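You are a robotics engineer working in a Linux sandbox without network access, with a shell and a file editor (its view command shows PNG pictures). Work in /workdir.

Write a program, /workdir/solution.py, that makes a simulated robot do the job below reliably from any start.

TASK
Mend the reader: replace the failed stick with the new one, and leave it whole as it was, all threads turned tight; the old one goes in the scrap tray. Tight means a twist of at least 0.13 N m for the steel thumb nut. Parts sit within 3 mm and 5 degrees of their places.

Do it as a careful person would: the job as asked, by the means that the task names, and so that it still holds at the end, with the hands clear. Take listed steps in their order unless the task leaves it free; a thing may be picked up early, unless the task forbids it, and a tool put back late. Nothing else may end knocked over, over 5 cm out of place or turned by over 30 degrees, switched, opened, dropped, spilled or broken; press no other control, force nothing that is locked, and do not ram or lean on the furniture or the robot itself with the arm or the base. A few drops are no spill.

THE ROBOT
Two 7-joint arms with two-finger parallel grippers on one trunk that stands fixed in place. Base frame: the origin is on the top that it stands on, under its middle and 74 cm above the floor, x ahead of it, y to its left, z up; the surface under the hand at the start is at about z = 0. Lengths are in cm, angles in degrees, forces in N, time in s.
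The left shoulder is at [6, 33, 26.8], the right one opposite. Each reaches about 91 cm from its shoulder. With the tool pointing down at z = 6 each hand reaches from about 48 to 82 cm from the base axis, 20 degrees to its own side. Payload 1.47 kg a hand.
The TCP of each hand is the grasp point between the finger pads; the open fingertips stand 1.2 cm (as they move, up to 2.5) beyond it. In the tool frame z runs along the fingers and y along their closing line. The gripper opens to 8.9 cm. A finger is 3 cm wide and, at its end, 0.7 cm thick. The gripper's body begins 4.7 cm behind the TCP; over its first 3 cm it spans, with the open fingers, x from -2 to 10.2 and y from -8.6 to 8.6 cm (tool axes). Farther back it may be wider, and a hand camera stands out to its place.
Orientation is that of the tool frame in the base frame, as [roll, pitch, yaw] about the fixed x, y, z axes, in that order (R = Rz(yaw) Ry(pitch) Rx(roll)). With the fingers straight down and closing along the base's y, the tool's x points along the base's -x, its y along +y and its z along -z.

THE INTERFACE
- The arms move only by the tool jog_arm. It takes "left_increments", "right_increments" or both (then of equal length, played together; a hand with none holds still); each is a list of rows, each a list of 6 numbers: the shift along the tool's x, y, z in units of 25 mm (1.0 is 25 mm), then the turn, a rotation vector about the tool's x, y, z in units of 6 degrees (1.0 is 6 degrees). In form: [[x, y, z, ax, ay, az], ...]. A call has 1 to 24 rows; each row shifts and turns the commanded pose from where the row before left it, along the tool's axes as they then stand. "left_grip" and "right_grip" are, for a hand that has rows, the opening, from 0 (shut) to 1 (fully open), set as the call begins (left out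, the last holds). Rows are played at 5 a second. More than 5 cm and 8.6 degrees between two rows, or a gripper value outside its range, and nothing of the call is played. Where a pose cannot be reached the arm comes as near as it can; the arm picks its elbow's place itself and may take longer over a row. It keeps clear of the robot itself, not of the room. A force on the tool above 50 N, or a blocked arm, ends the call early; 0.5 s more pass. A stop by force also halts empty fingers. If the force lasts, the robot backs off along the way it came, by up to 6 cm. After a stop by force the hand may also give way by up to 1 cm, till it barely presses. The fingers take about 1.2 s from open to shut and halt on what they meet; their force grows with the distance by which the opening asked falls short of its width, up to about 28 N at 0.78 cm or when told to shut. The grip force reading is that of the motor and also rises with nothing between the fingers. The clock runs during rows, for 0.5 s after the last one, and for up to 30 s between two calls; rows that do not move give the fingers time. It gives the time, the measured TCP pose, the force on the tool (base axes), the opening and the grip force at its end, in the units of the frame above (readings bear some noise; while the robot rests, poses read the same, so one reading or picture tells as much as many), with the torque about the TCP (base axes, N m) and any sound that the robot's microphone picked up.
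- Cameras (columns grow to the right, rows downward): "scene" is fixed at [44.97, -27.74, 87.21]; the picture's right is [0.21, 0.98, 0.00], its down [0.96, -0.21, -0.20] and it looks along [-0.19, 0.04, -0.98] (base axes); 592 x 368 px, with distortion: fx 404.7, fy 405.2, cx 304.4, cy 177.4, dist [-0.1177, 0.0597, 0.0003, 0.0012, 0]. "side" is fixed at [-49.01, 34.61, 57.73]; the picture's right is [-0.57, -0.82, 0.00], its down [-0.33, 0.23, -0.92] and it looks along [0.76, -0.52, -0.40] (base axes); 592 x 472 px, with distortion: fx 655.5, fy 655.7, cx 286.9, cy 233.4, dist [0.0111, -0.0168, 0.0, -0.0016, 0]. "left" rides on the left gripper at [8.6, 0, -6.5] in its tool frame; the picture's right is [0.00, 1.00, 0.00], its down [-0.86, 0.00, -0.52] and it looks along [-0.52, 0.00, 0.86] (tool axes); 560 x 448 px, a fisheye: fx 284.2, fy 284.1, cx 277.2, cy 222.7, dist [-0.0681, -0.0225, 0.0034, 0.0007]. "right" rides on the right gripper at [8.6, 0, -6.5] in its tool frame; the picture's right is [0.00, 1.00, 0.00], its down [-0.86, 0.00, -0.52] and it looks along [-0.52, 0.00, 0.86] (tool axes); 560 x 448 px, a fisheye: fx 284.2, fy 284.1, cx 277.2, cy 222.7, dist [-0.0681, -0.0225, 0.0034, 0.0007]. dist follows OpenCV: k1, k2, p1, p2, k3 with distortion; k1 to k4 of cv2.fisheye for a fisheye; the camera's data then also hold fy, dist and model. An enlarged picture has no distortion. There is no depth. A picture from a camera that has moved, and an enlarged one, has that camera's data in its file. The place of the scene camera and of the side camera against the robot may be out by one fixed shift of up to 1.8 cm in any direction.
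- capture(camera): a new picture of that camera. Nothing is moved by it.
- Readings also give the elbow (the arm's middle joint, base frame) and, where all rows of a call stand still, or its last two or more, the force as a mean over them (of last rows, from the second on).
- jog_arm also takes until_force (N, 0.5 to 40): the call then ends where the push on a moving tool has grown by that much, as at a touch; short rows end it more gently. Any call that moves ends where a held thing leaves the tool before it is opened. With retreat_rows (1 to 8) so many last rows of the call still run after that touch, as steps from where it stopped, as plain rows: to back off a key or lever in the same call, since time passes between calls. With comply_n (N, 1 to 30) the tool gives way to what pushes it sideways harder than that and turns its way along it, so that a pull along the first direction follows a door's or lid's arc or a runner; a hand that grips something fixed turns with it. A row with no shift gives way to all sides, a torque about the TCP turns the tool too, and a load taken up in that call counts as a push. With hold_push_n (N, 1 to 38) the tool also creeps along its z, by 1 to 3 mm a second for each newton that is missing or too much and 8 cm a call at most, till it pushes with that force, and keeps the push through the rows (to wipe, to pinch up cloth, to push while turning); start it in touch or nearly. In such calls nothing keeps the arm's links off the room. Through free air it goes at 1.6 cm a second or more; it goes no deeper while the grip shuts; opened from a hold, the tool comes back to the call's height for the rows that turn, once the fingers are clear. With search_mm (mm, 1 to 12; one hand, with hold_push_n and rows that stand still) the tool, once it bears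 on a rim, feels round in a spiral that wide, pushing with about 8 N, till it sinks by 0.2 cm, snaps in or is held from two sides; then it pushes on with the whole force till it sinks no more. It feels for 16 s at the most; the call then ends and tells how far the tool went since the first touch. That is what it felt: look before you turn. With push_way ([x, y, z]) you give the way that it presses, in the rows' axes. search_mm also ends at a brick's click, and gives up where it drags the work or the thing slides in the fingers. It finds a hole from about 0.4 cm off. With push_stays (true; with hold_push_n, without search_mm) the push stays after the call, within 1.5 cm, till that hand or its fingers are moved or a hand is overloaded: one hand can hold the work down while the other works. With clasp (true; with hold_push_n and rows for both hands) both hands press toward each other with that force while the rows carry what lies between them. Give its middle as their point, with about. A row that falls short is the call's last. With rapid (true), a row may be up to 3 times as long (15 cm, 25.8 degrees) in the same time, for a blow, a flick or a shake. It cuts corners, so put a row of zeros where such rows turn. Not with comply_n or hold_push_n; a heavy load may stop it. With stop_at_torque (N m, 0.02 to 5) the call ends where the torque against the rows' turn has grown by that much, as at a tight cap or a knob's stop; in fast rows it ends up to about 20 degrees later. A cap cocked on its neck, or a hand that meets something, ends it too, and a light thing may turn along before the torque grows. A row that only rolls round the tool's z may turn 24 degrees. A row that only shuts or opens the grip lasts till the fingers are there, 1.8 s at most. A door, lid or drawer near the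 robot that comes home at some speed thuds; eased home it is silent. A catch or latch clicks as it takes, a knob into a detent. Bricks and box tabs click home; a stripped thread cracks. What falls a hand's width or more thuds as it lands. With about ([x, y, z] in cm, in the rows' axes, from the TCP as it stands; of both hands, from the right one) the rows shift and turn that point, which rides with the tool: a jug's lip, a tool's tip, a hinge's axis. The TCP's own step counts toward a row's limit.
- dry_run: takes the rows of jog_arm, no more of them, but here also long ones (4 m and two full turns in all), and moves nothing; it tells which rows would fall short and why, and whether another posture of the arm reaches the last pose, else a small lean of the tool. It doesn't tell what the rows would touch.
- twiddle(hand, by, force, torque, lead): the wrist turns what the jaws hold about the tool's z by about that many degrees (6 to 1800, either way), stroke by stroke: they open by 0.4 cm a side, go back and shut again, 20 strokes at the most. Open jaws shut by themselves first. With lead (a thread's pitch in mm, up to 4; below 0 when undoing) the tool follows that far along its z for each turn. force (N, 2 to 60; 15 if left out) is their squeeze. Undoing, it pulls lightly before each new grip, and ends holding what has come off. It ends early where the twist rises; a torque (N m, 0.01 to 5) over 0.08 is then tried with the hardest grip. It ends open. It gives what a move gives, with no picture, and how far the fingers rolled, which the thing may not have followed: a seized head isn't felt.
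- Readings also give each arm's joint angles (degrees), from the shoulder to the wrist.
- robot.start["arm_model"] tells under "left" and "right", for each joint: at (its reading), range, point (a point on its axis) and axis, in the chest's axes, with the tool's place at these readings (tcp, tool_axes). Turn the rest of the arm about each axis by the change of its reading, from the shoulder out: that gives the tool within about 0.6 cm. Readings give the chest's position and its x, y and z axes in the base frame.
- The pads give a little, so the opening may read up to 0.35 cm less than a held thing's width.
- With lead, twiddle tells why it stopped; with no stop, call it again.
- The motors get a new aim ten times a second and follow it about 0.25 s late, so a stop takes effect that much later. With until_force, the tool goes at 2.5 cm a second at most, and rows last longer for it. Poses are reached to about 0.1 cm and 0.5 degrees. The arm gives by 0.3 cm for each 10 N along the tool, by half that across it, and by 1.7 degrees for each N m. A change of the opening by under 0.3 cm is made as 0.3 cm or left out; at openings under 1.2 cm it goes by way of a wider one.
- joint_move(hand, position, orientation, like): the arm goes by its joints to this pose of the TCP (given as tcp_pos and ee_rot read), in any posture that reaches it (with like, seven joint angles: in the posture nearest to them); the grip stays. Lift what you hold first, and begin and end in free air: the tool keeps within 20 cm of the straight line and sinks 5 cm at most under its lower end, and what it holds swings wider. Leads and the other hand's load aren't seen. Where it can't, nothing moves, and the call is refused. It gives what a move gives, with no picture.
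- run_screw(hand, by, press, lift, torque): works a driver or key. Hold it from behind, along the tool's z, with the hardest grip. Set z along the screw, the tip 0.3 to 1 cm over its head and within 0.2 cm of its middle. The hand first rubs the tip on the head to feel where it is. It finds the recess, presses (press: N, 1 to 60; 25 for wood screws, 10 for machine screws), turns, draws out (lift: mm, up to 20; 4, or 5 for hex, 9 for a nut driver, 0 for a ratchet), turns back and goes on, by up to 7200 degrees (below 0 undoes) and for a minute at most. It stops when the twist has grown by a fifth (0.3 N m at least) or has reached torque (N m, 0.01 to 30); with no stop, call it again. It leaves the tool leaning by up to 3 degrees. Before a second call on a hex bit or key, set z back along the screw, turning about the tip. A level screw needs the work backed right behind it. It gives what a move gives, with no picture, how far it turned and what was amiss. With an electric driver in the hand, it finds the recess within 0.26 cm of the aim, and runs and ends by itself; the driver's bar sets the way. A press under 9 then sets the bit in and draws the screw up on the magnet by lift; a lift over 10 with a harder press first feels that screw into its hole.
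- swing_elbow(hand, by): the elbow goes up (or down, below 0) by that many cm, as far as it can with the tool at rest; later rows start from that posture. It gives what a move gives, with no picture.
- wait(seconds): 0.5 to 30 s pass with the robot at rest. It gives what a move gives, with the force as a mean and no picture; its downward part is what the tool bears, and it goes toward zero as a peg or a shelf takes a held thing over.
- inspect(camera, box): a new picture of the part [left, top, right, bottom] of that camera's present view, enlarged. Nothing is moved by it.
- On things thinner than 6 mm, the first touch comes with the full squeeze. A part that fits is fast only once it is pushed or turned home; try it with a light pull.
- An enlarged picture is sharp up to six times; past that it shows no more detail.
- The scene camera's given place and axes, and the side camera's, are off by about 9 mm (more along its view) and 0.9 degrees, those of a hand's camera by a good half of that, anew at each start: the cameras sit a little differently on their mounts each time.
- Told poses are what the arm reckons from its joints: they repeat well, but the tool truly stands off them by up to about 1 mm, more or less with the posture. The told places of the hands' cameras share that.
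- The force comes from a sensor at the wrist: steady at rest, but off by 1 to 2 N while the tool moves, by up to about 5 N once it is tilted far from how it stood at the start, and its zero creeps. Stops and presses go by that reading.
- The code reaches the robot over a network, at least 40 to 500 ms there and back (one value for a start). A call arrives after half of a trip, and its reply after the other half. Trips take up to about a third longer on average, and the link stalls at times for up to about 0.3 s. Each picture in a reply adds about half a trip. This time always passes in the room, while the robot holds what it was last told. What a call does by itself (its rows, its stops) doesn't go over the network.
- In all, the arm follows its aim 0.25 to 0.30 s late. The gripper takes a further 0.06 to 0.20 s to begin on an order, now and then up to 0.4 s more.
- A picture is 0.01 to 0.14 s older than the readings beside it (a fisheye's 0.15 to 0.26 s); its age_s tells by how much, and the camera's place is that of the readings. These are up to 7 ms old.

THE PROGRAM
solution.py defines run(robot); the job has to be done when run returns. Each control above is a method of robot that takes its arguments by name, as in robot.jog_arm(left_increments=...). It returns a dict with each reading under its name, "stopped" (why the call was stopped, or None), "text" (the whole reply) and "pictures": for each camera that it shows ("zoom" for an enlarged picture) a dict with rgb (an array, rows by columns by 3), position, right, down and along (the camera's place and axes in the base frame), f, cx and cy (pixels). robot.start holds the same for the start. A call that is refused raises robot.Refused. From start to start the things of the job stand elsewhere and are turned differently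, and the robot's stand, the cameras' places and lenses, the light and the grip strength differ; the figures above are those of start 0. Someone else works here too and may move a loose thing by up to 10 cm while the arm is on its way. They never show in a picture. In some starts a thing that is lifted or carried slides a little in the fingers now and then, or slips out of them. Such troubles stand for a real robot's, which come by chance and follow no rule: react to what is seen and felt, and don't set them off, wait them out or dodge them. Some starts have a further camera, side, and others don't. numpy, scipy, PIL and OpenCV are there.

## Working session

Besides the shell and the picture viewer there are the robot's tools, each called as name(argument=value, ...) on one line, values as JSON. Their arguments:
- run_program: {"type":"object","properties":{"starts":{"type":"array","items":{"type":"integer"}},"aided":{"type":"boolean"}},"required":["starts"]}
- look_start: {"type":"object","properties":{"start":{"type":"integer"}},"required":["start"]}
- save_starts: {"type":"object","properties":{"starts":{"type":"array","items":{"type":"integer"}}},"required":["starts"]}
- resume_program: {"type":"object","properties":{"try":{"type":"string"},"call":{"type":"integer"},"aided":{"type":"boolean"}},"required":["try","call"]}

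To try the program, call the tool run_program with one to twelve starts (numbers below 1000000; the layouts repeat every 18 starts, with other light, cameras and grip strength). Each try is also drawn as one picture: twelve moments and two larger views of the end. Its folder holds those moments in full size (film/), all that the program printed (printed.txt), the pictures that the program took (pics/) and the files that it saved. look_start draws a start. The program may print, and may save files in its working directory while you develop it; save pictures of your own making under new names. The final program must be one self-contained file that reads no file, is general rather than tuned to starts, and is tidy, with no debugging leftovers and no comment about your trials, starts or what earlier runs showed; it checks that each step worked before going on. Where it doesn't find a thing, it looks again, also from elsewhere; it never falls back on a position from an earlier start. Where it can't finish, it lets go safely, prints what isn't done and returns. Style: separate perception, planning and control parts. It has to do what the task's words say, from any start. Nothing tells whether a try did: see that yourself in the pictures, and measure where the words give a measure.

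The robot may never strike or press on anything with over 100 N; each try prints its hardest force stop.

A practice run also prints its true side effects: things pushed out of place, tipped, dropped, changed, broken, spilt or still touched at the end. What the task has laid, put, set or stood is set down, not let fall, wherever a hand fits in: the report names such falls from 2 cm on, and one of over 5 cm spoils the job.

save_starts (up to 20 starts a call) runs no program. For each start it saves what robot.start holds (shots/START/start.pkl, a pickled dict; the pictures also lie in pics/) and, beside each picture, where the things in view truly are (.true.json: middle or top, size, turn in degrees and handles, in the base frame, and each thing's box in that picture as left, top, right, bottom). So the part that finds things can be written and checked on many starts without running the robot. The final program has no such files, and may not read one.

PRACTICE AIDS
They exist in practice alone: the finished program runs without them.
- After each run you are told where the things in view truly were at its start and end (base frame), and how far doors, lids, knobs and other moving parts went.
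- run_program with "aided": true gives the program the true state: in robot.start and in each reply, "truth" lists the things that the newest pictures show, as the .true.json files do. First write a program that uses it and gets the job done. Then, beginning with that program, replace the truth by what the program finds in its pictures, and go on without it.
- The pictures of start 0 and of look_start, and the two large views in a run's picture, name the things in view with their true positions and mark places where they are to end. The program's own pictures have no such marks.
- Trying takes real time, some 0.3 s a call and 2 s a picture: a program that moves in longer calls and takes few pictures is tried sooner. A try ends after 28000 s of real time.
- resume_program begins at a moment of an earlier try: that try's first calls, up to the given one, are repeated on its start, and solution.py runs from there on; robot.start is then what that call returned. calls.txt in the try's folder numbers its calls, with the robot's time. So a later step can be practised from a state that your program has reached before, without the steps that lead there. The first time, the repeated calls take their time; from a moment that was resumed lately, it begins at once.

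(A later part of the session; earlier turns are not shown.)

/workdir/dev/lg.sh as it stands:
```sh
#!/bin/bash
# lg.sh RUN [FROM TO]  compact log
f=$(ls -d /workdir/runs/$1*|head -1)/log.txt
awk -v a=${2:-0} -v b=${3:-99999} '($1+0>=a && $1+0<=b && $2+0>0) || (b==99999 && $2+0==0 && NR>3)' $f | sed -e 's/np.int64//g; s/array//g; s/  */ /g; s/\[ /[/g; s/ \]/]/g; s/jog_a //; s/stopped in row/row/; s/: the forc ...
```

run_program(starts=[211,212,214,215,217,218,219,220,221,222,224,249])

```text
start 211: the program ran to its end; ended at 1713 s after 922 calls; force stops 0; side effects: none; picture: runs/056_start211/film.png
truly, at the start (base frame, cm): reader base middle [25.6, -4.8, 2.0], turned -78.0 degrees; heat sink middle [25.6, -4.8, 3.1], turned -78.0 degrees; fan hood middle [25.6, -4.8, 3.8], turned -78.0 degrees; new stick middle [15.1, -23.6, 0.4], turned 29.0 degrees; steel thumb nut middle [24.0, 3.0, 3.5], turned -78.0 degrees; steel thumb nut middle [27.2, -12.6, 3.5], turned -78.0 degrees; scrap tray top [32.2, -21.7, 0.4], turned 10.0 degrees; side panel middle [38.5, 16.7, 5.8], turned -90.0 degrees; side panel middle [42.1, 16.7, 5.8], turned -90.0 degrees; reader leaflet middle [56.1, -21.5, 13.3], turned -88.0 degrees; red thumb nut middle [28.5, 8.2, 0.6], turned -90.0 degrees; side panel holder middle [40.0, 16.7, 0.8], turned -90.0 degrees; scrap tray middle [32.2, -21.7, 1.1], turned 10.0 degrees; red thumb nut middle [28.5, 13.7, 0.6], turned -90.0 degrees; backup cell middle [19.5, 9.2, 2.5], turned -90.0 degrees; red thumb nut middle [28.5, 19.2, 0.6], turned -90.0 degrees
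truly, at the end (base frame, cm): reader base middle [25.7, -4.5, 2.0], turned -78.0 degrees; heat sink middle [25.7, -4.6, 3.1], turned -78.0 degrees; fan hood middle [25.7, -4.5, 3.8], turned -79.0 degrees; new stick middle [25.7, -4.8, 1.8], turned 12.0 degrees; steel thumb nut middle [24.0, 3.3, 3.5], turned -17.0 degrees; steel thumb nut middle [27.3, -12.4, 3.5], turned -48.0 degrees; failed stick middle [32.0, -21.7, 0.8], turned 100.0 degrees; scrap tray top [32.2, -21.7, 0.4], turned 10.0 degrees
== 0 [0 0s] find the reader, the new stick and the tray
== 1 [74 155s] take the first nut off
== 2 [202 372s] take the second nut off
== 3 [327 583s] take the hood off
== 4 [342 611s] take the heat sink off
== 5 [358 639s] look into the reader
== 6 [361 642s] pull the plug
== 7 [452 841s] put the plug aside
== 8 [462 860s] draw the old stick from its socket
== 9 [509 949s] put the old stick in the tray
== 10 [530 991s] lay the new stick in
== 11 [554 1041s] push the new stick home
== 12 [606 1138s] push the plug in
== 13 [636 1192s] put the heat sink on
== 14 [655 1223s] put the hood on
== 15 [674 1258s] put the first nut on
== 16 [692 1286s] tighten the first nut
== 17 [794 1473s] put the second nut on
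== 18 [812 1501s] tighten the second nut
== 19 [917 1699s] check the work
[922 1713s] The reader is mended.
END calls 922 sim 1713 real 2289 cpu 83

start 212: the program ran to its end; ended at 506 s after 262 calls; force stops 0; side effects: none; picture: runs/056_start212/film.png
truly, at the start (base frame, cm): reader base middle [30.4, 2.1, 2.0], turned -106.0 degrees; heat sink middle [30.4, 2.1, 3.1], turned -106.0 degrees; fan hood middle [30.4, 2.1, 3.8], turned -106.0 degrees; new stick middle [20.7, -17.0, 0.4], turned 33.0 degrees; steel thumb nut middle [32.7, 9.8, 3.5], turned -106.0 degrees; steel thumb nut middle [28.2, -5.5, 3.5], turned -106.0 degrees; scrap tray top [30.0, -23.3, 0.4], turned -90.0 degrees; reader leaflet middle [59.1, -7.6, 13.3], turned -85.0 degrees; scrap tray middle [30.0, -23.3, 1.1], turned -90.0 degrees; side panel middle [38.5, 26.7, 5.8], turned -90.0 degrees; side panel middle [42.1, 26.7, 5.8], turned -90.0 degrees; red thumb nut middle [28.5, 18.2, 0.6], turned -90.0 degrees; side panel holder middle [40.0, 26.7, 0.8], turned -90.0 degrees; red thumb nut middle [28.5, 23.7, 0.6], turned -90.0 degrees; backup cell middle [19.5, 19.2, 2.5], turned -90.0 degrees; case fan middle [20.5, 25.7, 2.9], turned -90.0 degrees
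truly, at the end (base frame, cm): reader base middle [30.5, 2.0, 2.0], turned -106.0 degrees; heat sink middle [30.5, 1.9, 3.1], turned -106.0 degrees; fan hood middle [30.5, 1.9, 3.8], turned -106.0 degrees; new stick middle [20.7, -17.0, 0.4], turned 33.0 degrees; steel thumb nut middle [32.7, 9.7, 3.5], turned -149.0 degrees; steel thumb nut middle [12.0, 12.2, 0.6], turned -72.0 degrees; scrap tray top [30.0, -23.3, 0.4], turned -90.0 degrees
== 0 [0 0s] find the reader, the new stick and the tray
== 1 [52 106s] take the first nut off
== 2 [178 328s] take the second nut off
[203 378s] Trouble: the second nut is too tight for the fingers; beginning the step again.
== 2 [205 384s] take the second nut off
[230 433s] Trouble: the second nut is too tight for the fingers; beginning the step again.
== 2 [232 439s] take the second nut off
[257 488s] Could not take the second nut off: the second nut is too tight for the fingers.
[262 506s] Not done: take the second nut off; take the hood off; take the heat sink off; look into the reader; pull the plug; put the plug aside; draw the old stick from its socket; put the old stick in the tray; lay the new stick in; push the new stick home; push the plug in; put the heat sink on; put the hood on; put the first nut on; tighten the first nut; put the second nut on; tighten the second nut; check the work.
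END calls 262 sim 506 real 696 cpu 25

start 214: the program ran to its end; ended at 1526 s after 857 calls; force stops 0; side effects: none; picture: runs/056_start214/film.png
truly, at the start (base frame, cm): reader base middle [32.4, -2.9, 2.0], turned -121.0 degrees; heat sink middle [32.4, -2.9, 3.1], turned -121.0 degrees; fan hood middle [32.4, -2.9, 3.8], turned -121.0 degrees; new stick middle [16.4, -21.3, 0.4], turned 38.0 degrees; retaining plug middle [34.6, 0.7, 1.8], turned -121.0 degrees; steel thumb nut middle [36.6, 3.9, 3.5], turned -121.0 degrees; steel thumb nut middle [28.3, -9.7, 3.5], turned -121.0 degrees; scrap tray top [30.0, -23.3, 0.4], turned -90.0 degrees; reader leaflet middle [57.1, -14.8, 13.3], turned -84.0 degrees; scrap tray middle [30.0, -23.3, 1.1], turned -90.0 degrees; side panel middle [38.5, 26.7, 5.8], turned -90.0 degrees; side panel middle [42.1, 26.7, 5.8], turned -90.0 degrees; red thumb nut middle [28.5, 18.2, 0.6], turned -90.0 degrees; side panel holder middle [40.0, 26.7, 0.8], turned -90.0 degrees; red thumb nut middle [28.5, 23.7, 0.6], turned -90.0 degrees; backup cell middle [19.5, 19.2, 2.5], turned -90.0 degrees
truly, at the end (base frame, cm): reader base middle [32.5, -3.0, 2.0], turned -122.0 degrees; heat sink middle [32.5, -3.0, 3.1], turned -122.0 degrees; fan hood middle [32.6, -3.0, 3.8], turned -122.0 degrees; new stick middle [32.3, -3.3, 1.8], turned -32.0 degrees; retaining plug middle [34.7, 0.5, 1.8], turned -33.0 degrees; steel thumb nut middle [36.7, 3.8, 3.5], turned -61.0 degrees; steel thumb nut middle [28.3, -9.8, 3.5], turned -7.0 degrees; failed stick middle [30.1, -23.6, 0.8], turned 180.0 degrees; scrap tray top [30.0, -23.3, 0.4], turned -90.0 degrees
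== 0 [0 0s] find the reader, the new stick and the tray
== 1 [62 124s] take the first nut off
== 2 [188 338s] take the second nut off
== 3 [312 540s] take the hood off
== 4 [328 570s] take the heat sink off
== 5 [343 599s] look into the reader
== 6 [346 603s] pull the plug
== 7 [383 678s] put the plug aside
== 8 [399 713s] draw the old stick from its socket
== 9 [446 799s] put the old stick in the tray
== 10 [465 833s] lay the new stick in
== 11 [487 864s] push the new stick home
== 12 [533 949s] push the plug in
== 13 [560 992s] put the heat sink on
== 14 [579 1024s] put the hood on
== 15 [605 1082s] put the first nut on
== 16 [629 1122s] tighten the first nut
== 17 [732 1302s] put the second nut on
== 18 [750 1329s] tighten the second nut
== 19 [852 1511s] check the work
[857 1526s] The reader is mended.
END calls 857 sim 1526 real 2049 cpu 75

start 215: the program ran to its end; ended at 1856 s after 861 calls; force stops 0; side effects: none; picture: runs/056_start215/film.png
truly, at the start (base frame, cm): reader base middle [36.8, -5.4, 2.0], turned -69.0 degrees; heat sink middle [36.8, -5.4, 3.1], turned -69.0 degrees; fan hood middle [36.8, -5.4, 3.8], turned -69.0 degrees; new stick middle [22.9, -25.4, 0.4], turned 39.0 degrees; steel thumb nut middle [34.0, 2.1, 3.5], turned -69.0 degrees; steel thumb nut middle [39.6, -12.9, 3.5], turned -69.0 degrees; scrap tray top [19.3, -7.9, 0.4], turned 111.0 degrees; side panel middle [43.5, 21.7, 5.8], turned -90.0 degrees; side panel middle [47.1, 21.7, 5.8], turned -90.0 degrees; red thumb nut middle [33.5, 13.2, 0.6], turned -90.0 degrees; backup cell middle [24.5, 14.2, 2.5], turned -90.0 degrees; red thumb nut middle [33.5, 18.7, 0.6], turned -90.0 degrees; case fan middle [25.5, 20.7, 2.9], turned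 -90.0 degrees; dust filter middle [25.5, 24.1, 4.0], turned -90.0 degrees; reader leaflet middle [60.9, -17.9, 13.3], turned -81.0 degrees; side panel holder middle [45.0, 21.7, 0.8], turned -90.0 degrees
truly, at the end (base frame, cm): reader base middle [36.8, -5.3, 2.0], turned -70.0 degrees; heat sink middle [36.8, -5.3, 3.1], turned -70.0 degrees; fan hood middle [36.8, -5.3, 3.8], turned -70.0 degrees; new stick middle [36.9, -5.6, 1.8], turned 20.0 degrees; steel thumb nut middle [34.0, 2.2, 3.5], turned 14.0 degrees; steel thumb nut middle [39.5, -12.8, 3.5], turned -130.0 degrees; failed stick middle [19.4, -8.1, 0.8], turned -159.0 degrees; scrap tray top [19.3, -7.9, 0.4], turned 111.0 degrees
== 0 [0 0s] find the reader, the new stick and the tray
== 1 [62 153s] take the first nut off
== 2 [188 413s] take the second nut off
== 3 [312 659s] take the hood off
== 4 [327 694s] take the heat sink off
== 5 [343 729s] look into the reader
== 6 [346 733s] pull the plug
== 7 [379 815s] put the plug aside
== 8 [391 847s] draw the old stick from its socket
== 9 [433 932s] put the old stick in the tray
== 10 [456 975s] lay the new stick in
== 11 [481 1037s] push the new stick home
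== 12 [529 1142s] push the plug in
== 13 [559 1206s] put the heat sink on
== 14 [583 1252s] put the hood on
== 15 [605 1312s] put the first nut on
== 16 [626 1361s] tighten the first nut
== 17 [731 1582s] put the second nut on
== 18 [754 1626s] tighten the second nut
== 19 [856 1838s] check the work
[861 1856s] The reader is mended.
END calls 861 sim 1856 real 2440 cpu 71

start 217: the program ran to its end; ended at 1515 s after 839 calls; force stops 0; side effects: none; picture: runs/056_start217/film.png
truly, at the start (base frame, cm): reader base middle [32.9, -3.1, 2.0], turned -117.0 degrees; heat sink middle [32.9, -3.1, 3.1], turned -117.0 degrees; fan hood middle [32.9, -3.1, 3.8], turned -117.0 degrees; new stick middle [20.9, -22.6, 0.4], turned -9.0 degrees; steel thumb nut middle [36.5, 4.0, 3.5], turned -117.0 degrees; steel thumb nut middle [29.2, -10.2, 3.5], turned -117.0 degrees; scrap tray top [30.0, -23.3, 0.4], turned -90.0 degrees; side panel middle [38.5, 26.7, 5.8], turned -90.0 degrees; scrap tray middle [30.0, -23.3, 1.1], turned -90.0 degrees; side panel middle [42.1, 26.7, 5.8], turned -90.0 degrees; red thumb nut middle [28.5, 18.2, 0.6], turned -90.0 degrees; reader leaflet middle [61.6, -15.6, 13.3], turned -91.0 degrees; backup cell middle [19.5, 19.2, 2.5], turned -90.0 degrees; red thumb nut middle [28.5, 23.7, 0.6], turned -90.0 degrees; side panel holder middle [40.0, 26.7, 0.8], turned -90.0 degrees; case fan middle [20.5, 25.7, 2.9], turned -90.0 degrees
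truly, at the end (base frame, cm): reader base middle [33.0, -3.1, 2.0], turned -117.0 degrees; heat sink middle [33.0, -3.1, 3.1], turned -117.0 degrees; fan hood middle [33.1, -3.1, 3.8], turned -117.0 degrees; new stick middle [32.9, -3.4, 1.8], turned -27.0 degrees; steel thumb nut middle [36.6, 4.0, 3.5], turned 62.0 degrees; steel thumb nut middle [29.4, -10.2, 3.5], turned -26.0 degrees; failed stick middle [30.0, -23.0, 0.8], turned 0.0 degrees; scrap tray top [30.0, -23.3, 0.4], turned -90.0 degrees
== 0 [0 0s] find the reader, the new stick and the tray
== 1 [51 103s] take the first nut off
== 2 [177 322s] take the second nut off
== 3 [301 525s] take the hood off
== 4 [317 554s] take the heat sink off
== 5 [333 584s] look into the reader
== 6 [336 587s] pull the plug
== 7 [373 664s] put the plug aside
== 8 [386 687s] draw the old stick from its socket
== 9 [431 766s] put the old stick in the tray
== 10 [450 802s] lay the new stick in
== 11 [478 862s] push the new stick home
== 12 [521 951s] push the plug in
== 13 [551 1003s] put the heat sink on
== 14 [569 1035s] put the hood on
== 15 [587 1064s] put the first nut on
== 16 [605 1094s] tighten the first nut
== 17 [710 1278s] put the second nut on
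== 18 [729 1312s] tighten the second nut
== 19 [834 1498s] check the work
[839 1515s] The reader is mended.
END calls 839 sim 1515 real 2081 cpu 69

start 218: the program ran to its end; ended at 1834 s after 915 calls; force stops 0; side effects: none; picture: runs/056_start218/film.png
truly, at the start (base frame, cm): reader base middle [29.4, -1.4, 2.0], turned -131.0 degrees; heat sink middle [29.4, -1.4, 3.1], turned -131.0 degrees; fan hood middle [29.4, -1.4, 3.8], turned -131.0 degrees; new stick middle [13.7, -14.3, 0.4], turned 26.0 degrees; steel thumb nut middle [34.6, 4.6, 3.5], turned -131.0 degrees; steel thumb nut middle [24.2, -7.5, 3.5], turned -131.0 degrees; scrap tray top [30.0, -23.3, 0.4], turned -90.0 degrees; reader leaflet middle [59.4, -4.2, 13.3], turned -83.0 degrees; side panel middle [42.1, 26.7, 5.8], turned -90.0 degrees; side panel middle [38.5, 26.7, 5.8], turned -90.0 degrees; side panel holder middle [40.0, 26.7, 0.8], turned -90.0 degrees; red thumb nut middle [28.5, 18.2, 0.6], turned -90.0 degrees; red thumb nut middle [28.5, 23.7, 0.6], turned -90.0 degrees; scrap tray middle [30.0, -23.3, 1.1], turned -90.0 degrees; backup cell middle [19.5, 19.2, 2.5], turned -90.0 degrees; red thumb nut middle [28.5, 29.2, 0.6], turned -90.0 degrees
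truly, at the end (base frame, cm): reader base middle [29.6, -1.3, 2.0], turned -132.0 degrees; heat sink middle [29.7, -1.3, 3.1], turned -132.0 degrees; fan hood middle [29.7, -1.3, 3.8], turned -132.0 degrees; new stick middle [29.4, -1.6, 1.8], turned -42.0 degrees; steel thumb nut middle [34.9, 4.7, 3.5], turned -74.0 degrees; steel thumb nut middle [24.3, -7.3, 3.5], turned -77.0 degrees; failed stick middle [30.1, -23.7, 0.8], turned 0.0 degrees; scrap tray top [30.0, -23.3, 0.4], turned -90.0 degrees
== 0 [0 0s] find the reader, the new stick and the tray
== 1 [62 137s] take the first nut off
== 2 [188 373s] take the second nut off
== 3 [312 598s] take the hood off
== 4 [328 629s] take the heat sink off
== 5 [344 659s] look into the reader
== 6 [347 662s] pull the plug
== 7 [380 736s] put the plug aside
[390 760s] Trouble: the plug had to be put down as it hung in the fingers; looking for it.
== 8 [458 938s] draw the old stick from its socket
== 9 [506 1033s] put the old stick in the tray
== 10 [524 1064s] lay the new stick in
== 11 [545 1102s] push the new stick home
== 12 [591 1199s] push the plug in
== 13 [620 1254s] put the heat sink on
== 14 [638 1289s] put the hood on
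== 15 [660 1330s] put the first nut on
== 16 [678 1360s] tighten the first nut
== 17 [782 1567s] put the second nut on
== 18 [805 1608s] tighten the second nut
== 19 [910 1817s] check the work
[915 1834s] The reader is mended.
END calls 915 sim 1834 real 2495 cpu 109

start 219: the program ran to its end; ended at 3055 s after 1273 calls; force stops 0; side effects: none; picture: runs/056_start219/film.png
truly, at the start (base frame, cm): reader base middle [25.8, 5.0, 2.0], turned -93.0 degrees; heat sink middle [25.8, 5.0, 3.1], turned -93.0 degrees; fan hood middle [25.8, 5.0, 3.8], turned -93.0 degrees; new stick middle [22.4, -21.6, 0.4], turned 33.0 degrees; steel thumb nut middle [26.2, 13.0, 3.5], turned -93.0 degrees; steel thumb nut middle [25.4, -2.9, 3.5], turned -93.0 degrees; scrap tray top [10.8, -18.5, 0.4], turned -55.0 degrees; side panel middle [42.1, 26.7, 5.8], turned -90.0 degrees; side panel middle [38.5, 26.7, 5.8], turned -90.0 degrees; side panel holder middle [40.0, 26.7, 0.8], turned -90.0 degrees; red thumb nut middle [28.5, 18.2, 0.6], turned -90.0 degrees; red thumb nut middle [28.5, 23.7, 0.6], turned -90.0 degrees; reader leaflet middle [59.9, 3.1, 13.3], turned -86.0 degrees; red thumb nut middle [28.5, 29.2, 0.6], turned -90.0 degrees; dust filter middle [20.5, 29.1, 4.0], turned -90.0 degrees; case fan middle [20.5, 25.7, 2.9], turned -90.0 degrees
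truly, at the end (base frame, cm): reader base middle [25.7, 5.0, 2.0], turned -93.0 degrees; heat sink middle [25.7, 5.0, 3.1], turned -92.0 degrees; fan hood middle [25.7, 5.1, 3.8], turned -92.0 degrees; new stick middle [25.7, 4.7, 1.8], turned -3.0 degrees; steel thumb nut middle [26.0, 13.0, 3.5], turned -95.0 degrees; steel thumb nut middle [25.3, -3.0, 3.5], turned -154.0 degrees; failed stick middle [10.8, -18.7, 0.8], turned -146.0 degrees; scrap tray top [10.8, -18.5, 0.4], turned -55.0 degrees
== 0 [0 0s] find the reader, the new stick and the tray
== 1 [52 113s] take the first nut off
== 2 [178 362s] take the second nut off
[296 589s] Trouble: the second nut slipped out of the fingers; looking for it.
== 3 [320 637s] take the hood off
== 4 [335 670s] take the heat sink off
== 5 [351 702s] look into the reader
== 6 [354 706s] pull the plug
== 7 [394 812s] put the plug aside
== 8 [403 827s] draw the old stick from its socket
== 9 [449 926s] put the old stick in the tray
== 10 [468 964s] lay the new stick in
== 11 [502 1038s] push the new stick home
== 12 [548 1138s] push the plug in
== 13 [577 1197s] put the heat sink on
== 14 [595 1230s] put the hood on
== 15 [613 1267s] put the first nut on
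== 16 [637 1315s] tighten the first nut
== 17 [742 1524s] put the second nut on
[775 1600s] Trouble: no hand reaches there; trying another way.
[796 1674s] Trouble: no hand reaches there; trying another way.
[816 1744s] Trouble: no hand reaches there; trying another way.
[838 1821s] Trouble: no hand reaches there; trying another way.
[858 1897s] Trouble: no hand reaches there; trying another way.
[879 1972s] Trouble: the second nut does not go into its place; beginning the step again.
== 17 [880 1976s] put the second nut on
[880 1976s] Trouble: no hand reaches there; trying another way.
[902 2051s] Trouble: no hand reaches there; trying another way.
[924 2127s] Trouble: no hand reaches there; trying another way.
[945 2201s] Trouble: no hand reaches there; trying another way.
[965 2274s] Trouble: no hand reaches there; trying another way.
[986 2350s] Trouble: no hand reaches there; trying another way.
[1007 2422s] Trouble: the second nut does not go into its place; beginning the step again.
== 17 [1008 2426s] put the second nut on
[1008 2426s] Trouble: no hand reaches there; trying another way.
[1133 2774s] Trouble: the second nut slipped out of the fingers; looking for it.
== 18 [1165 2838s] tighten the second nut
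== 19 [1268 3038s] check the work
[1273 3055s] The reader is mended.
END calls 1273 sim 3055 real 4694 cpu 1106

start 220: the program ran to its end; ended at 1564 s after 879 calls; force stops 0; side effects: none; picture: runs/056_start220/film.png
truly, at the start (base frame, cm): reader base middle [30.1, 5.2, 2.0], turned -92.0 degrees; heat sink middle [30.1, 5.2, 3.1], turned -92.0 degrees; fan hood middle [30.1, 5.2, 3.8], turned -92.0 degrees; new stick middle [12.5, -11.9, 0.4], turned -13.0 degrees; steel thumb nut middle [30.3, 13.2, 3.5], turned -92.0 degrees; steel thumb nut middle [29.8, -2.8, 3.5], turned -92.0 degrees; scrap tray top [30.2, -12.1, 0.4], turned 2.0 degrees; reader leaflet middle [56.2, -15.0, 13.3], turned -85.0 degrees; side panel middle [38.5, 26.7, 5.8], turned -90.0 degrees; side panel middle [42.1, 26.7, 5.8], turned -90.0 degrees; scrap tray middle [30.2, -12.1, 1.1], turned 2.0 degrees; red thumb nut middle [28.5, 18.2, 0.6], turned -90.0 degrees; red thumb nut middle [28.5, 23.7, 0.6], turned -90.0 degrees; side panel holder middle [40.0, 26.7, 0.8], turned -90.0 degrees; backup cell middle [19.5, 19.2, 2.5], turned -90.0 degrees; case fan middle [20.5, 25.7, 2.9], turned -90.0 degrees
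truly, at the end (base frame, cm): reader base middle [30.2, 5.4, 2.0], turned -92.0 degrees; heat sink middle [30.1, 5.3, 3.1], turned -92.0 degrees; fan hood middle [30.2, 5.4, 3.8], turned -93.0 degrees; new stick middle [30.2, 5.0, 1.8], turned -2.0 degrees; retaining plug middle [30.3, 9.6, 1.8], turned -123.0 degrees; steel thumb nut middle [30.5, 13.4, 3.5], turned 160.0 degrees; steel thumb nut middle [29.8, -2.6, 3.5], turned -1.0 degrees; failed stick middle [30.4, -12.0, 0.8], turned -88.0 degrees; scrap tray top [30.2, -12.1, 0.4], turned 2.0 degrees
== 0 [0 0s] find the reader, the new stick and the tray
== 1 [52 101s] take the first nut off
== 2 [178 314s] take the second nut off
[299 510s] Trouble: the second nut slipped out of the fingers; looking for it.
== 3 [329 561s] take the hood off
== 4 [346 593s] take the heat sink off
== 5 [362 621s] look into the reader
== 6 [365 624s] pull the plug
== 7 [404 715s] put the plug aside
[407 720s] Trouble: the plug slipped out of the fingers; looking for it.
== 8 [436 784s] draw the old stick from its socket
== 9 [482 870s] put the old stick in the tray
== 10 [500 898s] lay the new stick in
== 11 [517 926s] push the new stick home
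== 12 [565 1015s] push the plug in
== 13 [591 1058s] put the heat sink on
== 14 [609 1089s] put the hood on
== 15 [628 1122s] put the first nut on
== 16 [646 1149s] tighten the first nut
== 17 [750 1331s] put the second nut on
== 18 [769 1362s] tighten the second nut
== 19 [874 1549s] check the work
[879 1564s] The reader is mended.
END calls 879 sim 1564 real 2178 cpu 109

start 221: the program ran to its end; ended at 2747 s after 1002 calls; force stops 0; side effects: none; picture: runs/056_start221/film.png
truly, at the start (base frame, cm): reader base middle [21.0, -3.7, 2.0], turned -110.0 degrees; heat sink middle [21.0, -3.7, 3.1], turned -110.0 degrees; fan hood middle [21.0, -3.7, 3.8], turned -110.0 degrees; new stick middle [21.9, -29.5, 0.4], turned -24.0 degrees; steel thumb nut middle [23.7, 3.8, 3.5], turned -110.0 degrees; steel thumb nut middle [18.3, -11.2, 3.5], turned -110.0 degrees; scrap tray top [35.0, -22.6, 0.4], turned -149.0 degrees; side panel middle [43.5, 21.7, 5.8], turned -90.0 degrees; side panel middle [47.1, 21.7, 5.8], turned -90.0 degrees; red thumb nut middle [33.5, 13.2, 0.6], turned -90.0 degrees; backup cell middle [24.5, 14.2, 2.5], turned -90.0 degrees; red thumb nut middle [33.5, 18.7, 0.6], turned -90.0 degrees; reader leaflet middle [58.6, -18.4, 13.3], turned -90.0 degrees; scrap tray middle [35.0, -22.6, 1.1], turned -149.0 degrees; case fan middle [25.5, 20.7, 2.9], turned -90.0 degrees; side panel holder middle [45.0, 21.7, 0.8], turned -90.0 degrees
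truly, at the end (base frame, cm): reader base middle [21.0, -3.7, 2.0], turned -110.0 degrees; heat sink middle [34.0, -4.2, 0.9], turned -110.0 degrees; fan hood middle [14.5, 13.8, 1.2], turned -94.0 degrees; new stick middle [21.9, -29.4, 0.4], turned -169.0 degrees; retaining plug middle [41.5, -7.3, 1.3], turned 71.0 degrees; steel thumb nut middle [25.1, -17.7, 0.6], turned 41.0 degrees; steel thumb nut middle [41.6, -7.3, 0.6], turned -19.0 degrees; failed stick middle [34.8, -22.7, 0.8], turned 121.0 degrees; scrap tray top [35.0, -22.6, 0.4], turned -149.0 degrees
== 0 [0 0s] find the reader, the new stick and the tray
== 1 [52 125s] take the first nut off
== 2 [180 398s] take the second nut off
== 3 [304 651s] take the hood off
== 4 [320 686s] take the heat sink off
== 5 [336 721s] look into the reader
== 6 [339 725s] pull the plug
== 7 [379 835s] put the plug aside
== 8 [393 867s] draw the old stick from its socket
== 9 [436 961s] put the old stick in the tray
== 10 [456 1010s] lay the new stick in
[471 1058s] Trouble: the new stick slipped out of the fingers; looking for it.
[644 1645s] Trouble: the new stick is nowhere to be seen; beginning the step again.
== 10 [645 1661s] lay the new stick in
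[672 1705s] Trouble: the new stick is not where it was; looking for it.
[846 2278s] Trouble: the new stick is nowhere to be seen; beginning the step again.
== 10 [847 2295s] lay the new stick in
[874 2342s] Trouble: the new stick is not where it was; looking for it.
[998 2722s] Could not lay the new stick in: the new stick is nowhere to be seen.
[1002 2747s] Not done: lay the new stick in; push the new stick home; push the plug in; put the heat sink on; put the hood on; put the first nut on; tighten the first nut; put the second nut on; tighten the second nut; check the work.
END calls 1002 sim 2747 real 3284 cpu 780

start 222: the program ran to its end; ended at 1555 s after 854 calls; force stops 0; side effects: none; picture: runs/056_start222/film.png
truly, at the start (base frame, cm): reader base middle [18.1, 5.8, 2.0], turned -55.0 degrees; heat sink middle [18.1, 5.8, 3.1], turned -55.0 degrees; fan hood middle [18.1, 5.8, 3.8], turned -55.0 degrees; new stick middle [12.8, -19.3, 0.4], turned 9.0 degrees; steel thumb nut middle [13.5, 12.3, 3.5], turned -55.0 degrees; steel thumb nut middle [22.7, -0.8, 3.5], turned -55.0 degrees; scrap tray top [30.6, -15.4, 0.4], turned -32.0 degrees; side panel middle [42.1, 26.7, 5.8], turned -90.0 degrees; side panel middle [38.5, 26.7, 5.8], turned -90.0 degrees; reader leaflet middle [55.8, -6.3, 13.3], turned -91.0 degrees; side panel holder middle [40.0, 26.7, 0.8], turned -90.0 degrees; scrap tray middle [30.6, -15.4, 1.1], turned -32.0 degrees; red thumb nut middle [28.5, 23.7, 0.6], turned -90.0 degrees; red thumb nut middle [28.5, 29.2, 0.6], turned -90.0 degrees; red thumb nut middle [28.5, 18.2, 0.6], turned -90.0 degrees; red thumb nut middle [28.5, 34.7, 0.6], turned -90.0 degrees
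truly, at the end (base frame, cm): reader base middle [18.2, 5.7, 2.0], turned -55.0 degrees; heat sink middle [18.3, 5.7, 3.1], turned -55.0 degrees; fan hood middle [18.3, 5.7, 3.8], turned -55.0 degrees; new stick middle [18.4, 5.4, 1.8], turned 35.0 degrees; steel thumb nut middle [13.6, 12.2, 3.5], turned 111.0 degrees; steel thumb nut middle [22.8, -0.8, 3.5], turned -29.0 degrees; failed stick middle [30.9, -15.6, 0.8], turned -121.0 degrees; scrap tray top [30.6, -15.4, 0.4], turned -32.0 degrees
== 0 [0 0s] find the reader, the new stick and the tray
== 1 [52 104s] take the first nut off
== 2 [179 320s] take the second nut off
== 3 [303 528s] take the hood off
== 4 [320 561s] take the heat sink off
== 5 [336 591s] look into the reader
== 6 [339 594s] pull the plug
== 7 [375 670s] put the plug aside
== 8 [387 697s] draw the old stick from its socket
== 9 [437 790s] put the old stick in the tray
== 10 [456 824s] lay the new stick in
== 11 [482 888s] push the new stick home
== 12 [525 965s] push the plug in
== 13 [554 1012s] put the heat sink on
== 14 [572 1044s] put the hood on
== 15 [591 1082s] put the first nut on
== 16 [611 1108s] tighten the first nut
== 17 [715 1295s] put the second nut on
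== 18 [744 1357s] tighten the second nut
== 19 [849 1538s] check the work
[854 1555s] The reader is mended.
END calls 854 sim 1555 real 2140 cpu 71

start 224: the program ran to its end; ended at 1731 s after 875 calls; force stops 0; side effects: none; picture: runs/056_start224/film.png
truly, at the start (base frame, cm): reader base middle [19.3, 2.0, 2.0], turned -108.0 degrees; heat sink middle [19.3, 2.0, 3.1], turned -108.0 degrees; fan hood middle [19.3, 2.0, 3.8], turned -108.0 degrees; new stick middle [21.9, -29.2, 0.4], turned 15.0 degrees; steel thumb nut middle [21.7, 9.6, 3.5], turned -108.0 degrees; steel thumb nut middle [16.9, -5.6, 3.5], turned -108.0 degrees; scrap tray top [35.8, -21.1, 0.4], turned -76.0 degrees; side panel middle [43.5, 21.7, 5.8], turned -90.0 degrees; side panel middle [47.1, 21.7, 5.8], turned -90.0 degrees; side panel holder middle [45.0, 21.7, 0.8], turned -90.0 degrees; red thumb nut middle [33.5, 18.7, 0.6], turned -90.0 degrees; red thumb nut middle [33.5, 13.2, 0.6], turned -90.0 degrees; red thumb nut middle [33.5, 24.2, 0.6], turned -90.0 degrees; dust filter middle [25.5, 24.1, 4.0], turned -90.0 degrees; case fan middle [25.5, 20.7, 2.9], turned -90.0 degrees; backup cell middle [24.5, 14.2, 2.5], turned -90.0 degrees
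truly, at the end (base frame, cm): reader base middle [19.2, 2.1, 2.0], turned -108.0 degrees; heat sink middle [19.2, 2.0, 3.1], turned -108.0 degrees; fan hood middle [19.2, 2.0, 3.8], turned -108.0 degrees; new stick middle [19.1, 1.8, 1.8], turned -18.0 degrees; steel thumb nut middle [21.8, 9.7, 3.5], turned -116.0 degrees; steel thumb nut middle [16.7, -5.5, 3.5], turned -16.0 degrees; failed stick middle [36.0, -21.3, 0.8], turned -166.0 degrees; scrap tray top [35.8, -21.2, 0.4], turned -76.0 degrees
== 0 [0 0s] find the reader, the new stick and the tray
== 1 [89 192s] take the first nut off
== 2 [215 428s] take the second nut off
== 3 [340 657s] take the hood off
== 4 [356 690s] take the heat sink off
== 5 [372 723s] look into the reader
== 6 [375 727s] pull the plug
== 7 [414 830s] put the plug aside
== 8 [424 846s] draw the old stick from its socket
== 9 [469 938s] put the old stick in the tray
== 10 [488 975s] lay the new stick in
== 11 [506 1009s] push the new stick home
== 12 [553 1103s] push the plug in
== 13 [582 1162s] put the heat sink on
== 14 [600 1194s] put the hood on
== 15 [622 1237s] put the first nut on
== 16 [640 1267s] tighten the first nut
== 17 [745 1475s] put the second nut on
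== 18 [767 1514s] tighten the second nut
== 19 [870 1715s] check the work
[875 1731s] The reader is mended.
END calls 875 sim 1731 real 2281 cpu 86

start 249: the program ran to its end; ended at 557 s after 282 calls; force stops 0; side effects: none; picture: runs/056_start249/film.png
truly, at the start (base frame, cm): reader base middle [25.6, -34.8, 2.0], turned -134.0 degrees; heat sink middle [25.6, -34.8, 3.1], turned -134.0 degrees; fan hood middle [25.6, -34.8, 3.8], turned -134.0 degrees; new stick middle [33.8, -61.1, 0.4], turned 8.0 degrees; steel thumb nut middle [31.1, -29.0, 3.5], turned -134.0 degrees; steel thumb nut middle [20.1, -40.6, 3.5], turned -134.0 degrees; failed stick middle [25.4, -35.0, 1.8], turned -44.0 degrees; scrap tray top [17.9, -53.9, 0.4], turned 96.0 degrees; side panel middle [47.1, -8.3, 5.8], turned -90.0 degrees; side panel middle [43.5, -8.3, 5.8], turned -90.0 degrees; side panel holder middle [45.0, -8.3, 0.8], turned -90.0 degrees; red thumb nut middle [33.5, -0.3, 0.6], turned -90.0 degrees; red thumb nut middle [33.5, -5.8, 0.6], turned -90.0 degrees; controller card middle [25.5, 0.9, 4.3], turned -90.0 degrees; dust filter middle [25.5, -5.9, 4.0], turned -90.0 degrees; red thumb nut middle [33.5, -11.3, 0.6], turned -90.0 degrees
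truly, at the end (base frame, cm): reader base middle [25.6, -34.9, 2.0], turned -132.0 degrees; heat sink middle [25.6, -35.0, 3.1], turned -132.0 degrees; fan hood middle [25.6, -35.0, 3.8], turned -132.0 degrees; new stick middle [33.8, -61.1, 0.4], turned 8.0 degrees; steel thumb nut middle [30.9, -29.0, 3.5], turned -165.0 degrees; steel thumb nut middle [23.8, -26.4, 0.6], turned -157.0 degrees; failed stick middle [25.4, -35.2, 1.8], turned -42.0 degrees; scrap tray top [17.9, -53.9, 0.4], turned 96.0 degrees
== 0 [0 0s] find the reader, the new stick and the tray
== 1 [67 131s] take the first nut off
== 2 [196 367s] take the second nut off
[223 428s] Trouble: the second nut is too tight for the fingers; beginning the step again.
== 2 [225 433s] take the second nut off
[250 484s] Trouble: the second nut is too tight for the fingers; beginning the step again.
== 2 [252 489s] take the second nut off
[277 540s] Could not take the second nut off: the second nut is too tight for the fingers.
[282 556s] Not done: take the second nut off; take the hood off; take the heat sink off; look into the reader; pull the plug; put the plug aside; draw the old stick from its socket; put the old stick in the tray; lay the new stick in; push the new stick home; push the plug in; put the heat sink on; put the hood on; put the first nut on; tighten the first nut; put the second nut on; tighten the second nut; check the work.
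END calls 282 sim 556 real 784 cpu 34
```

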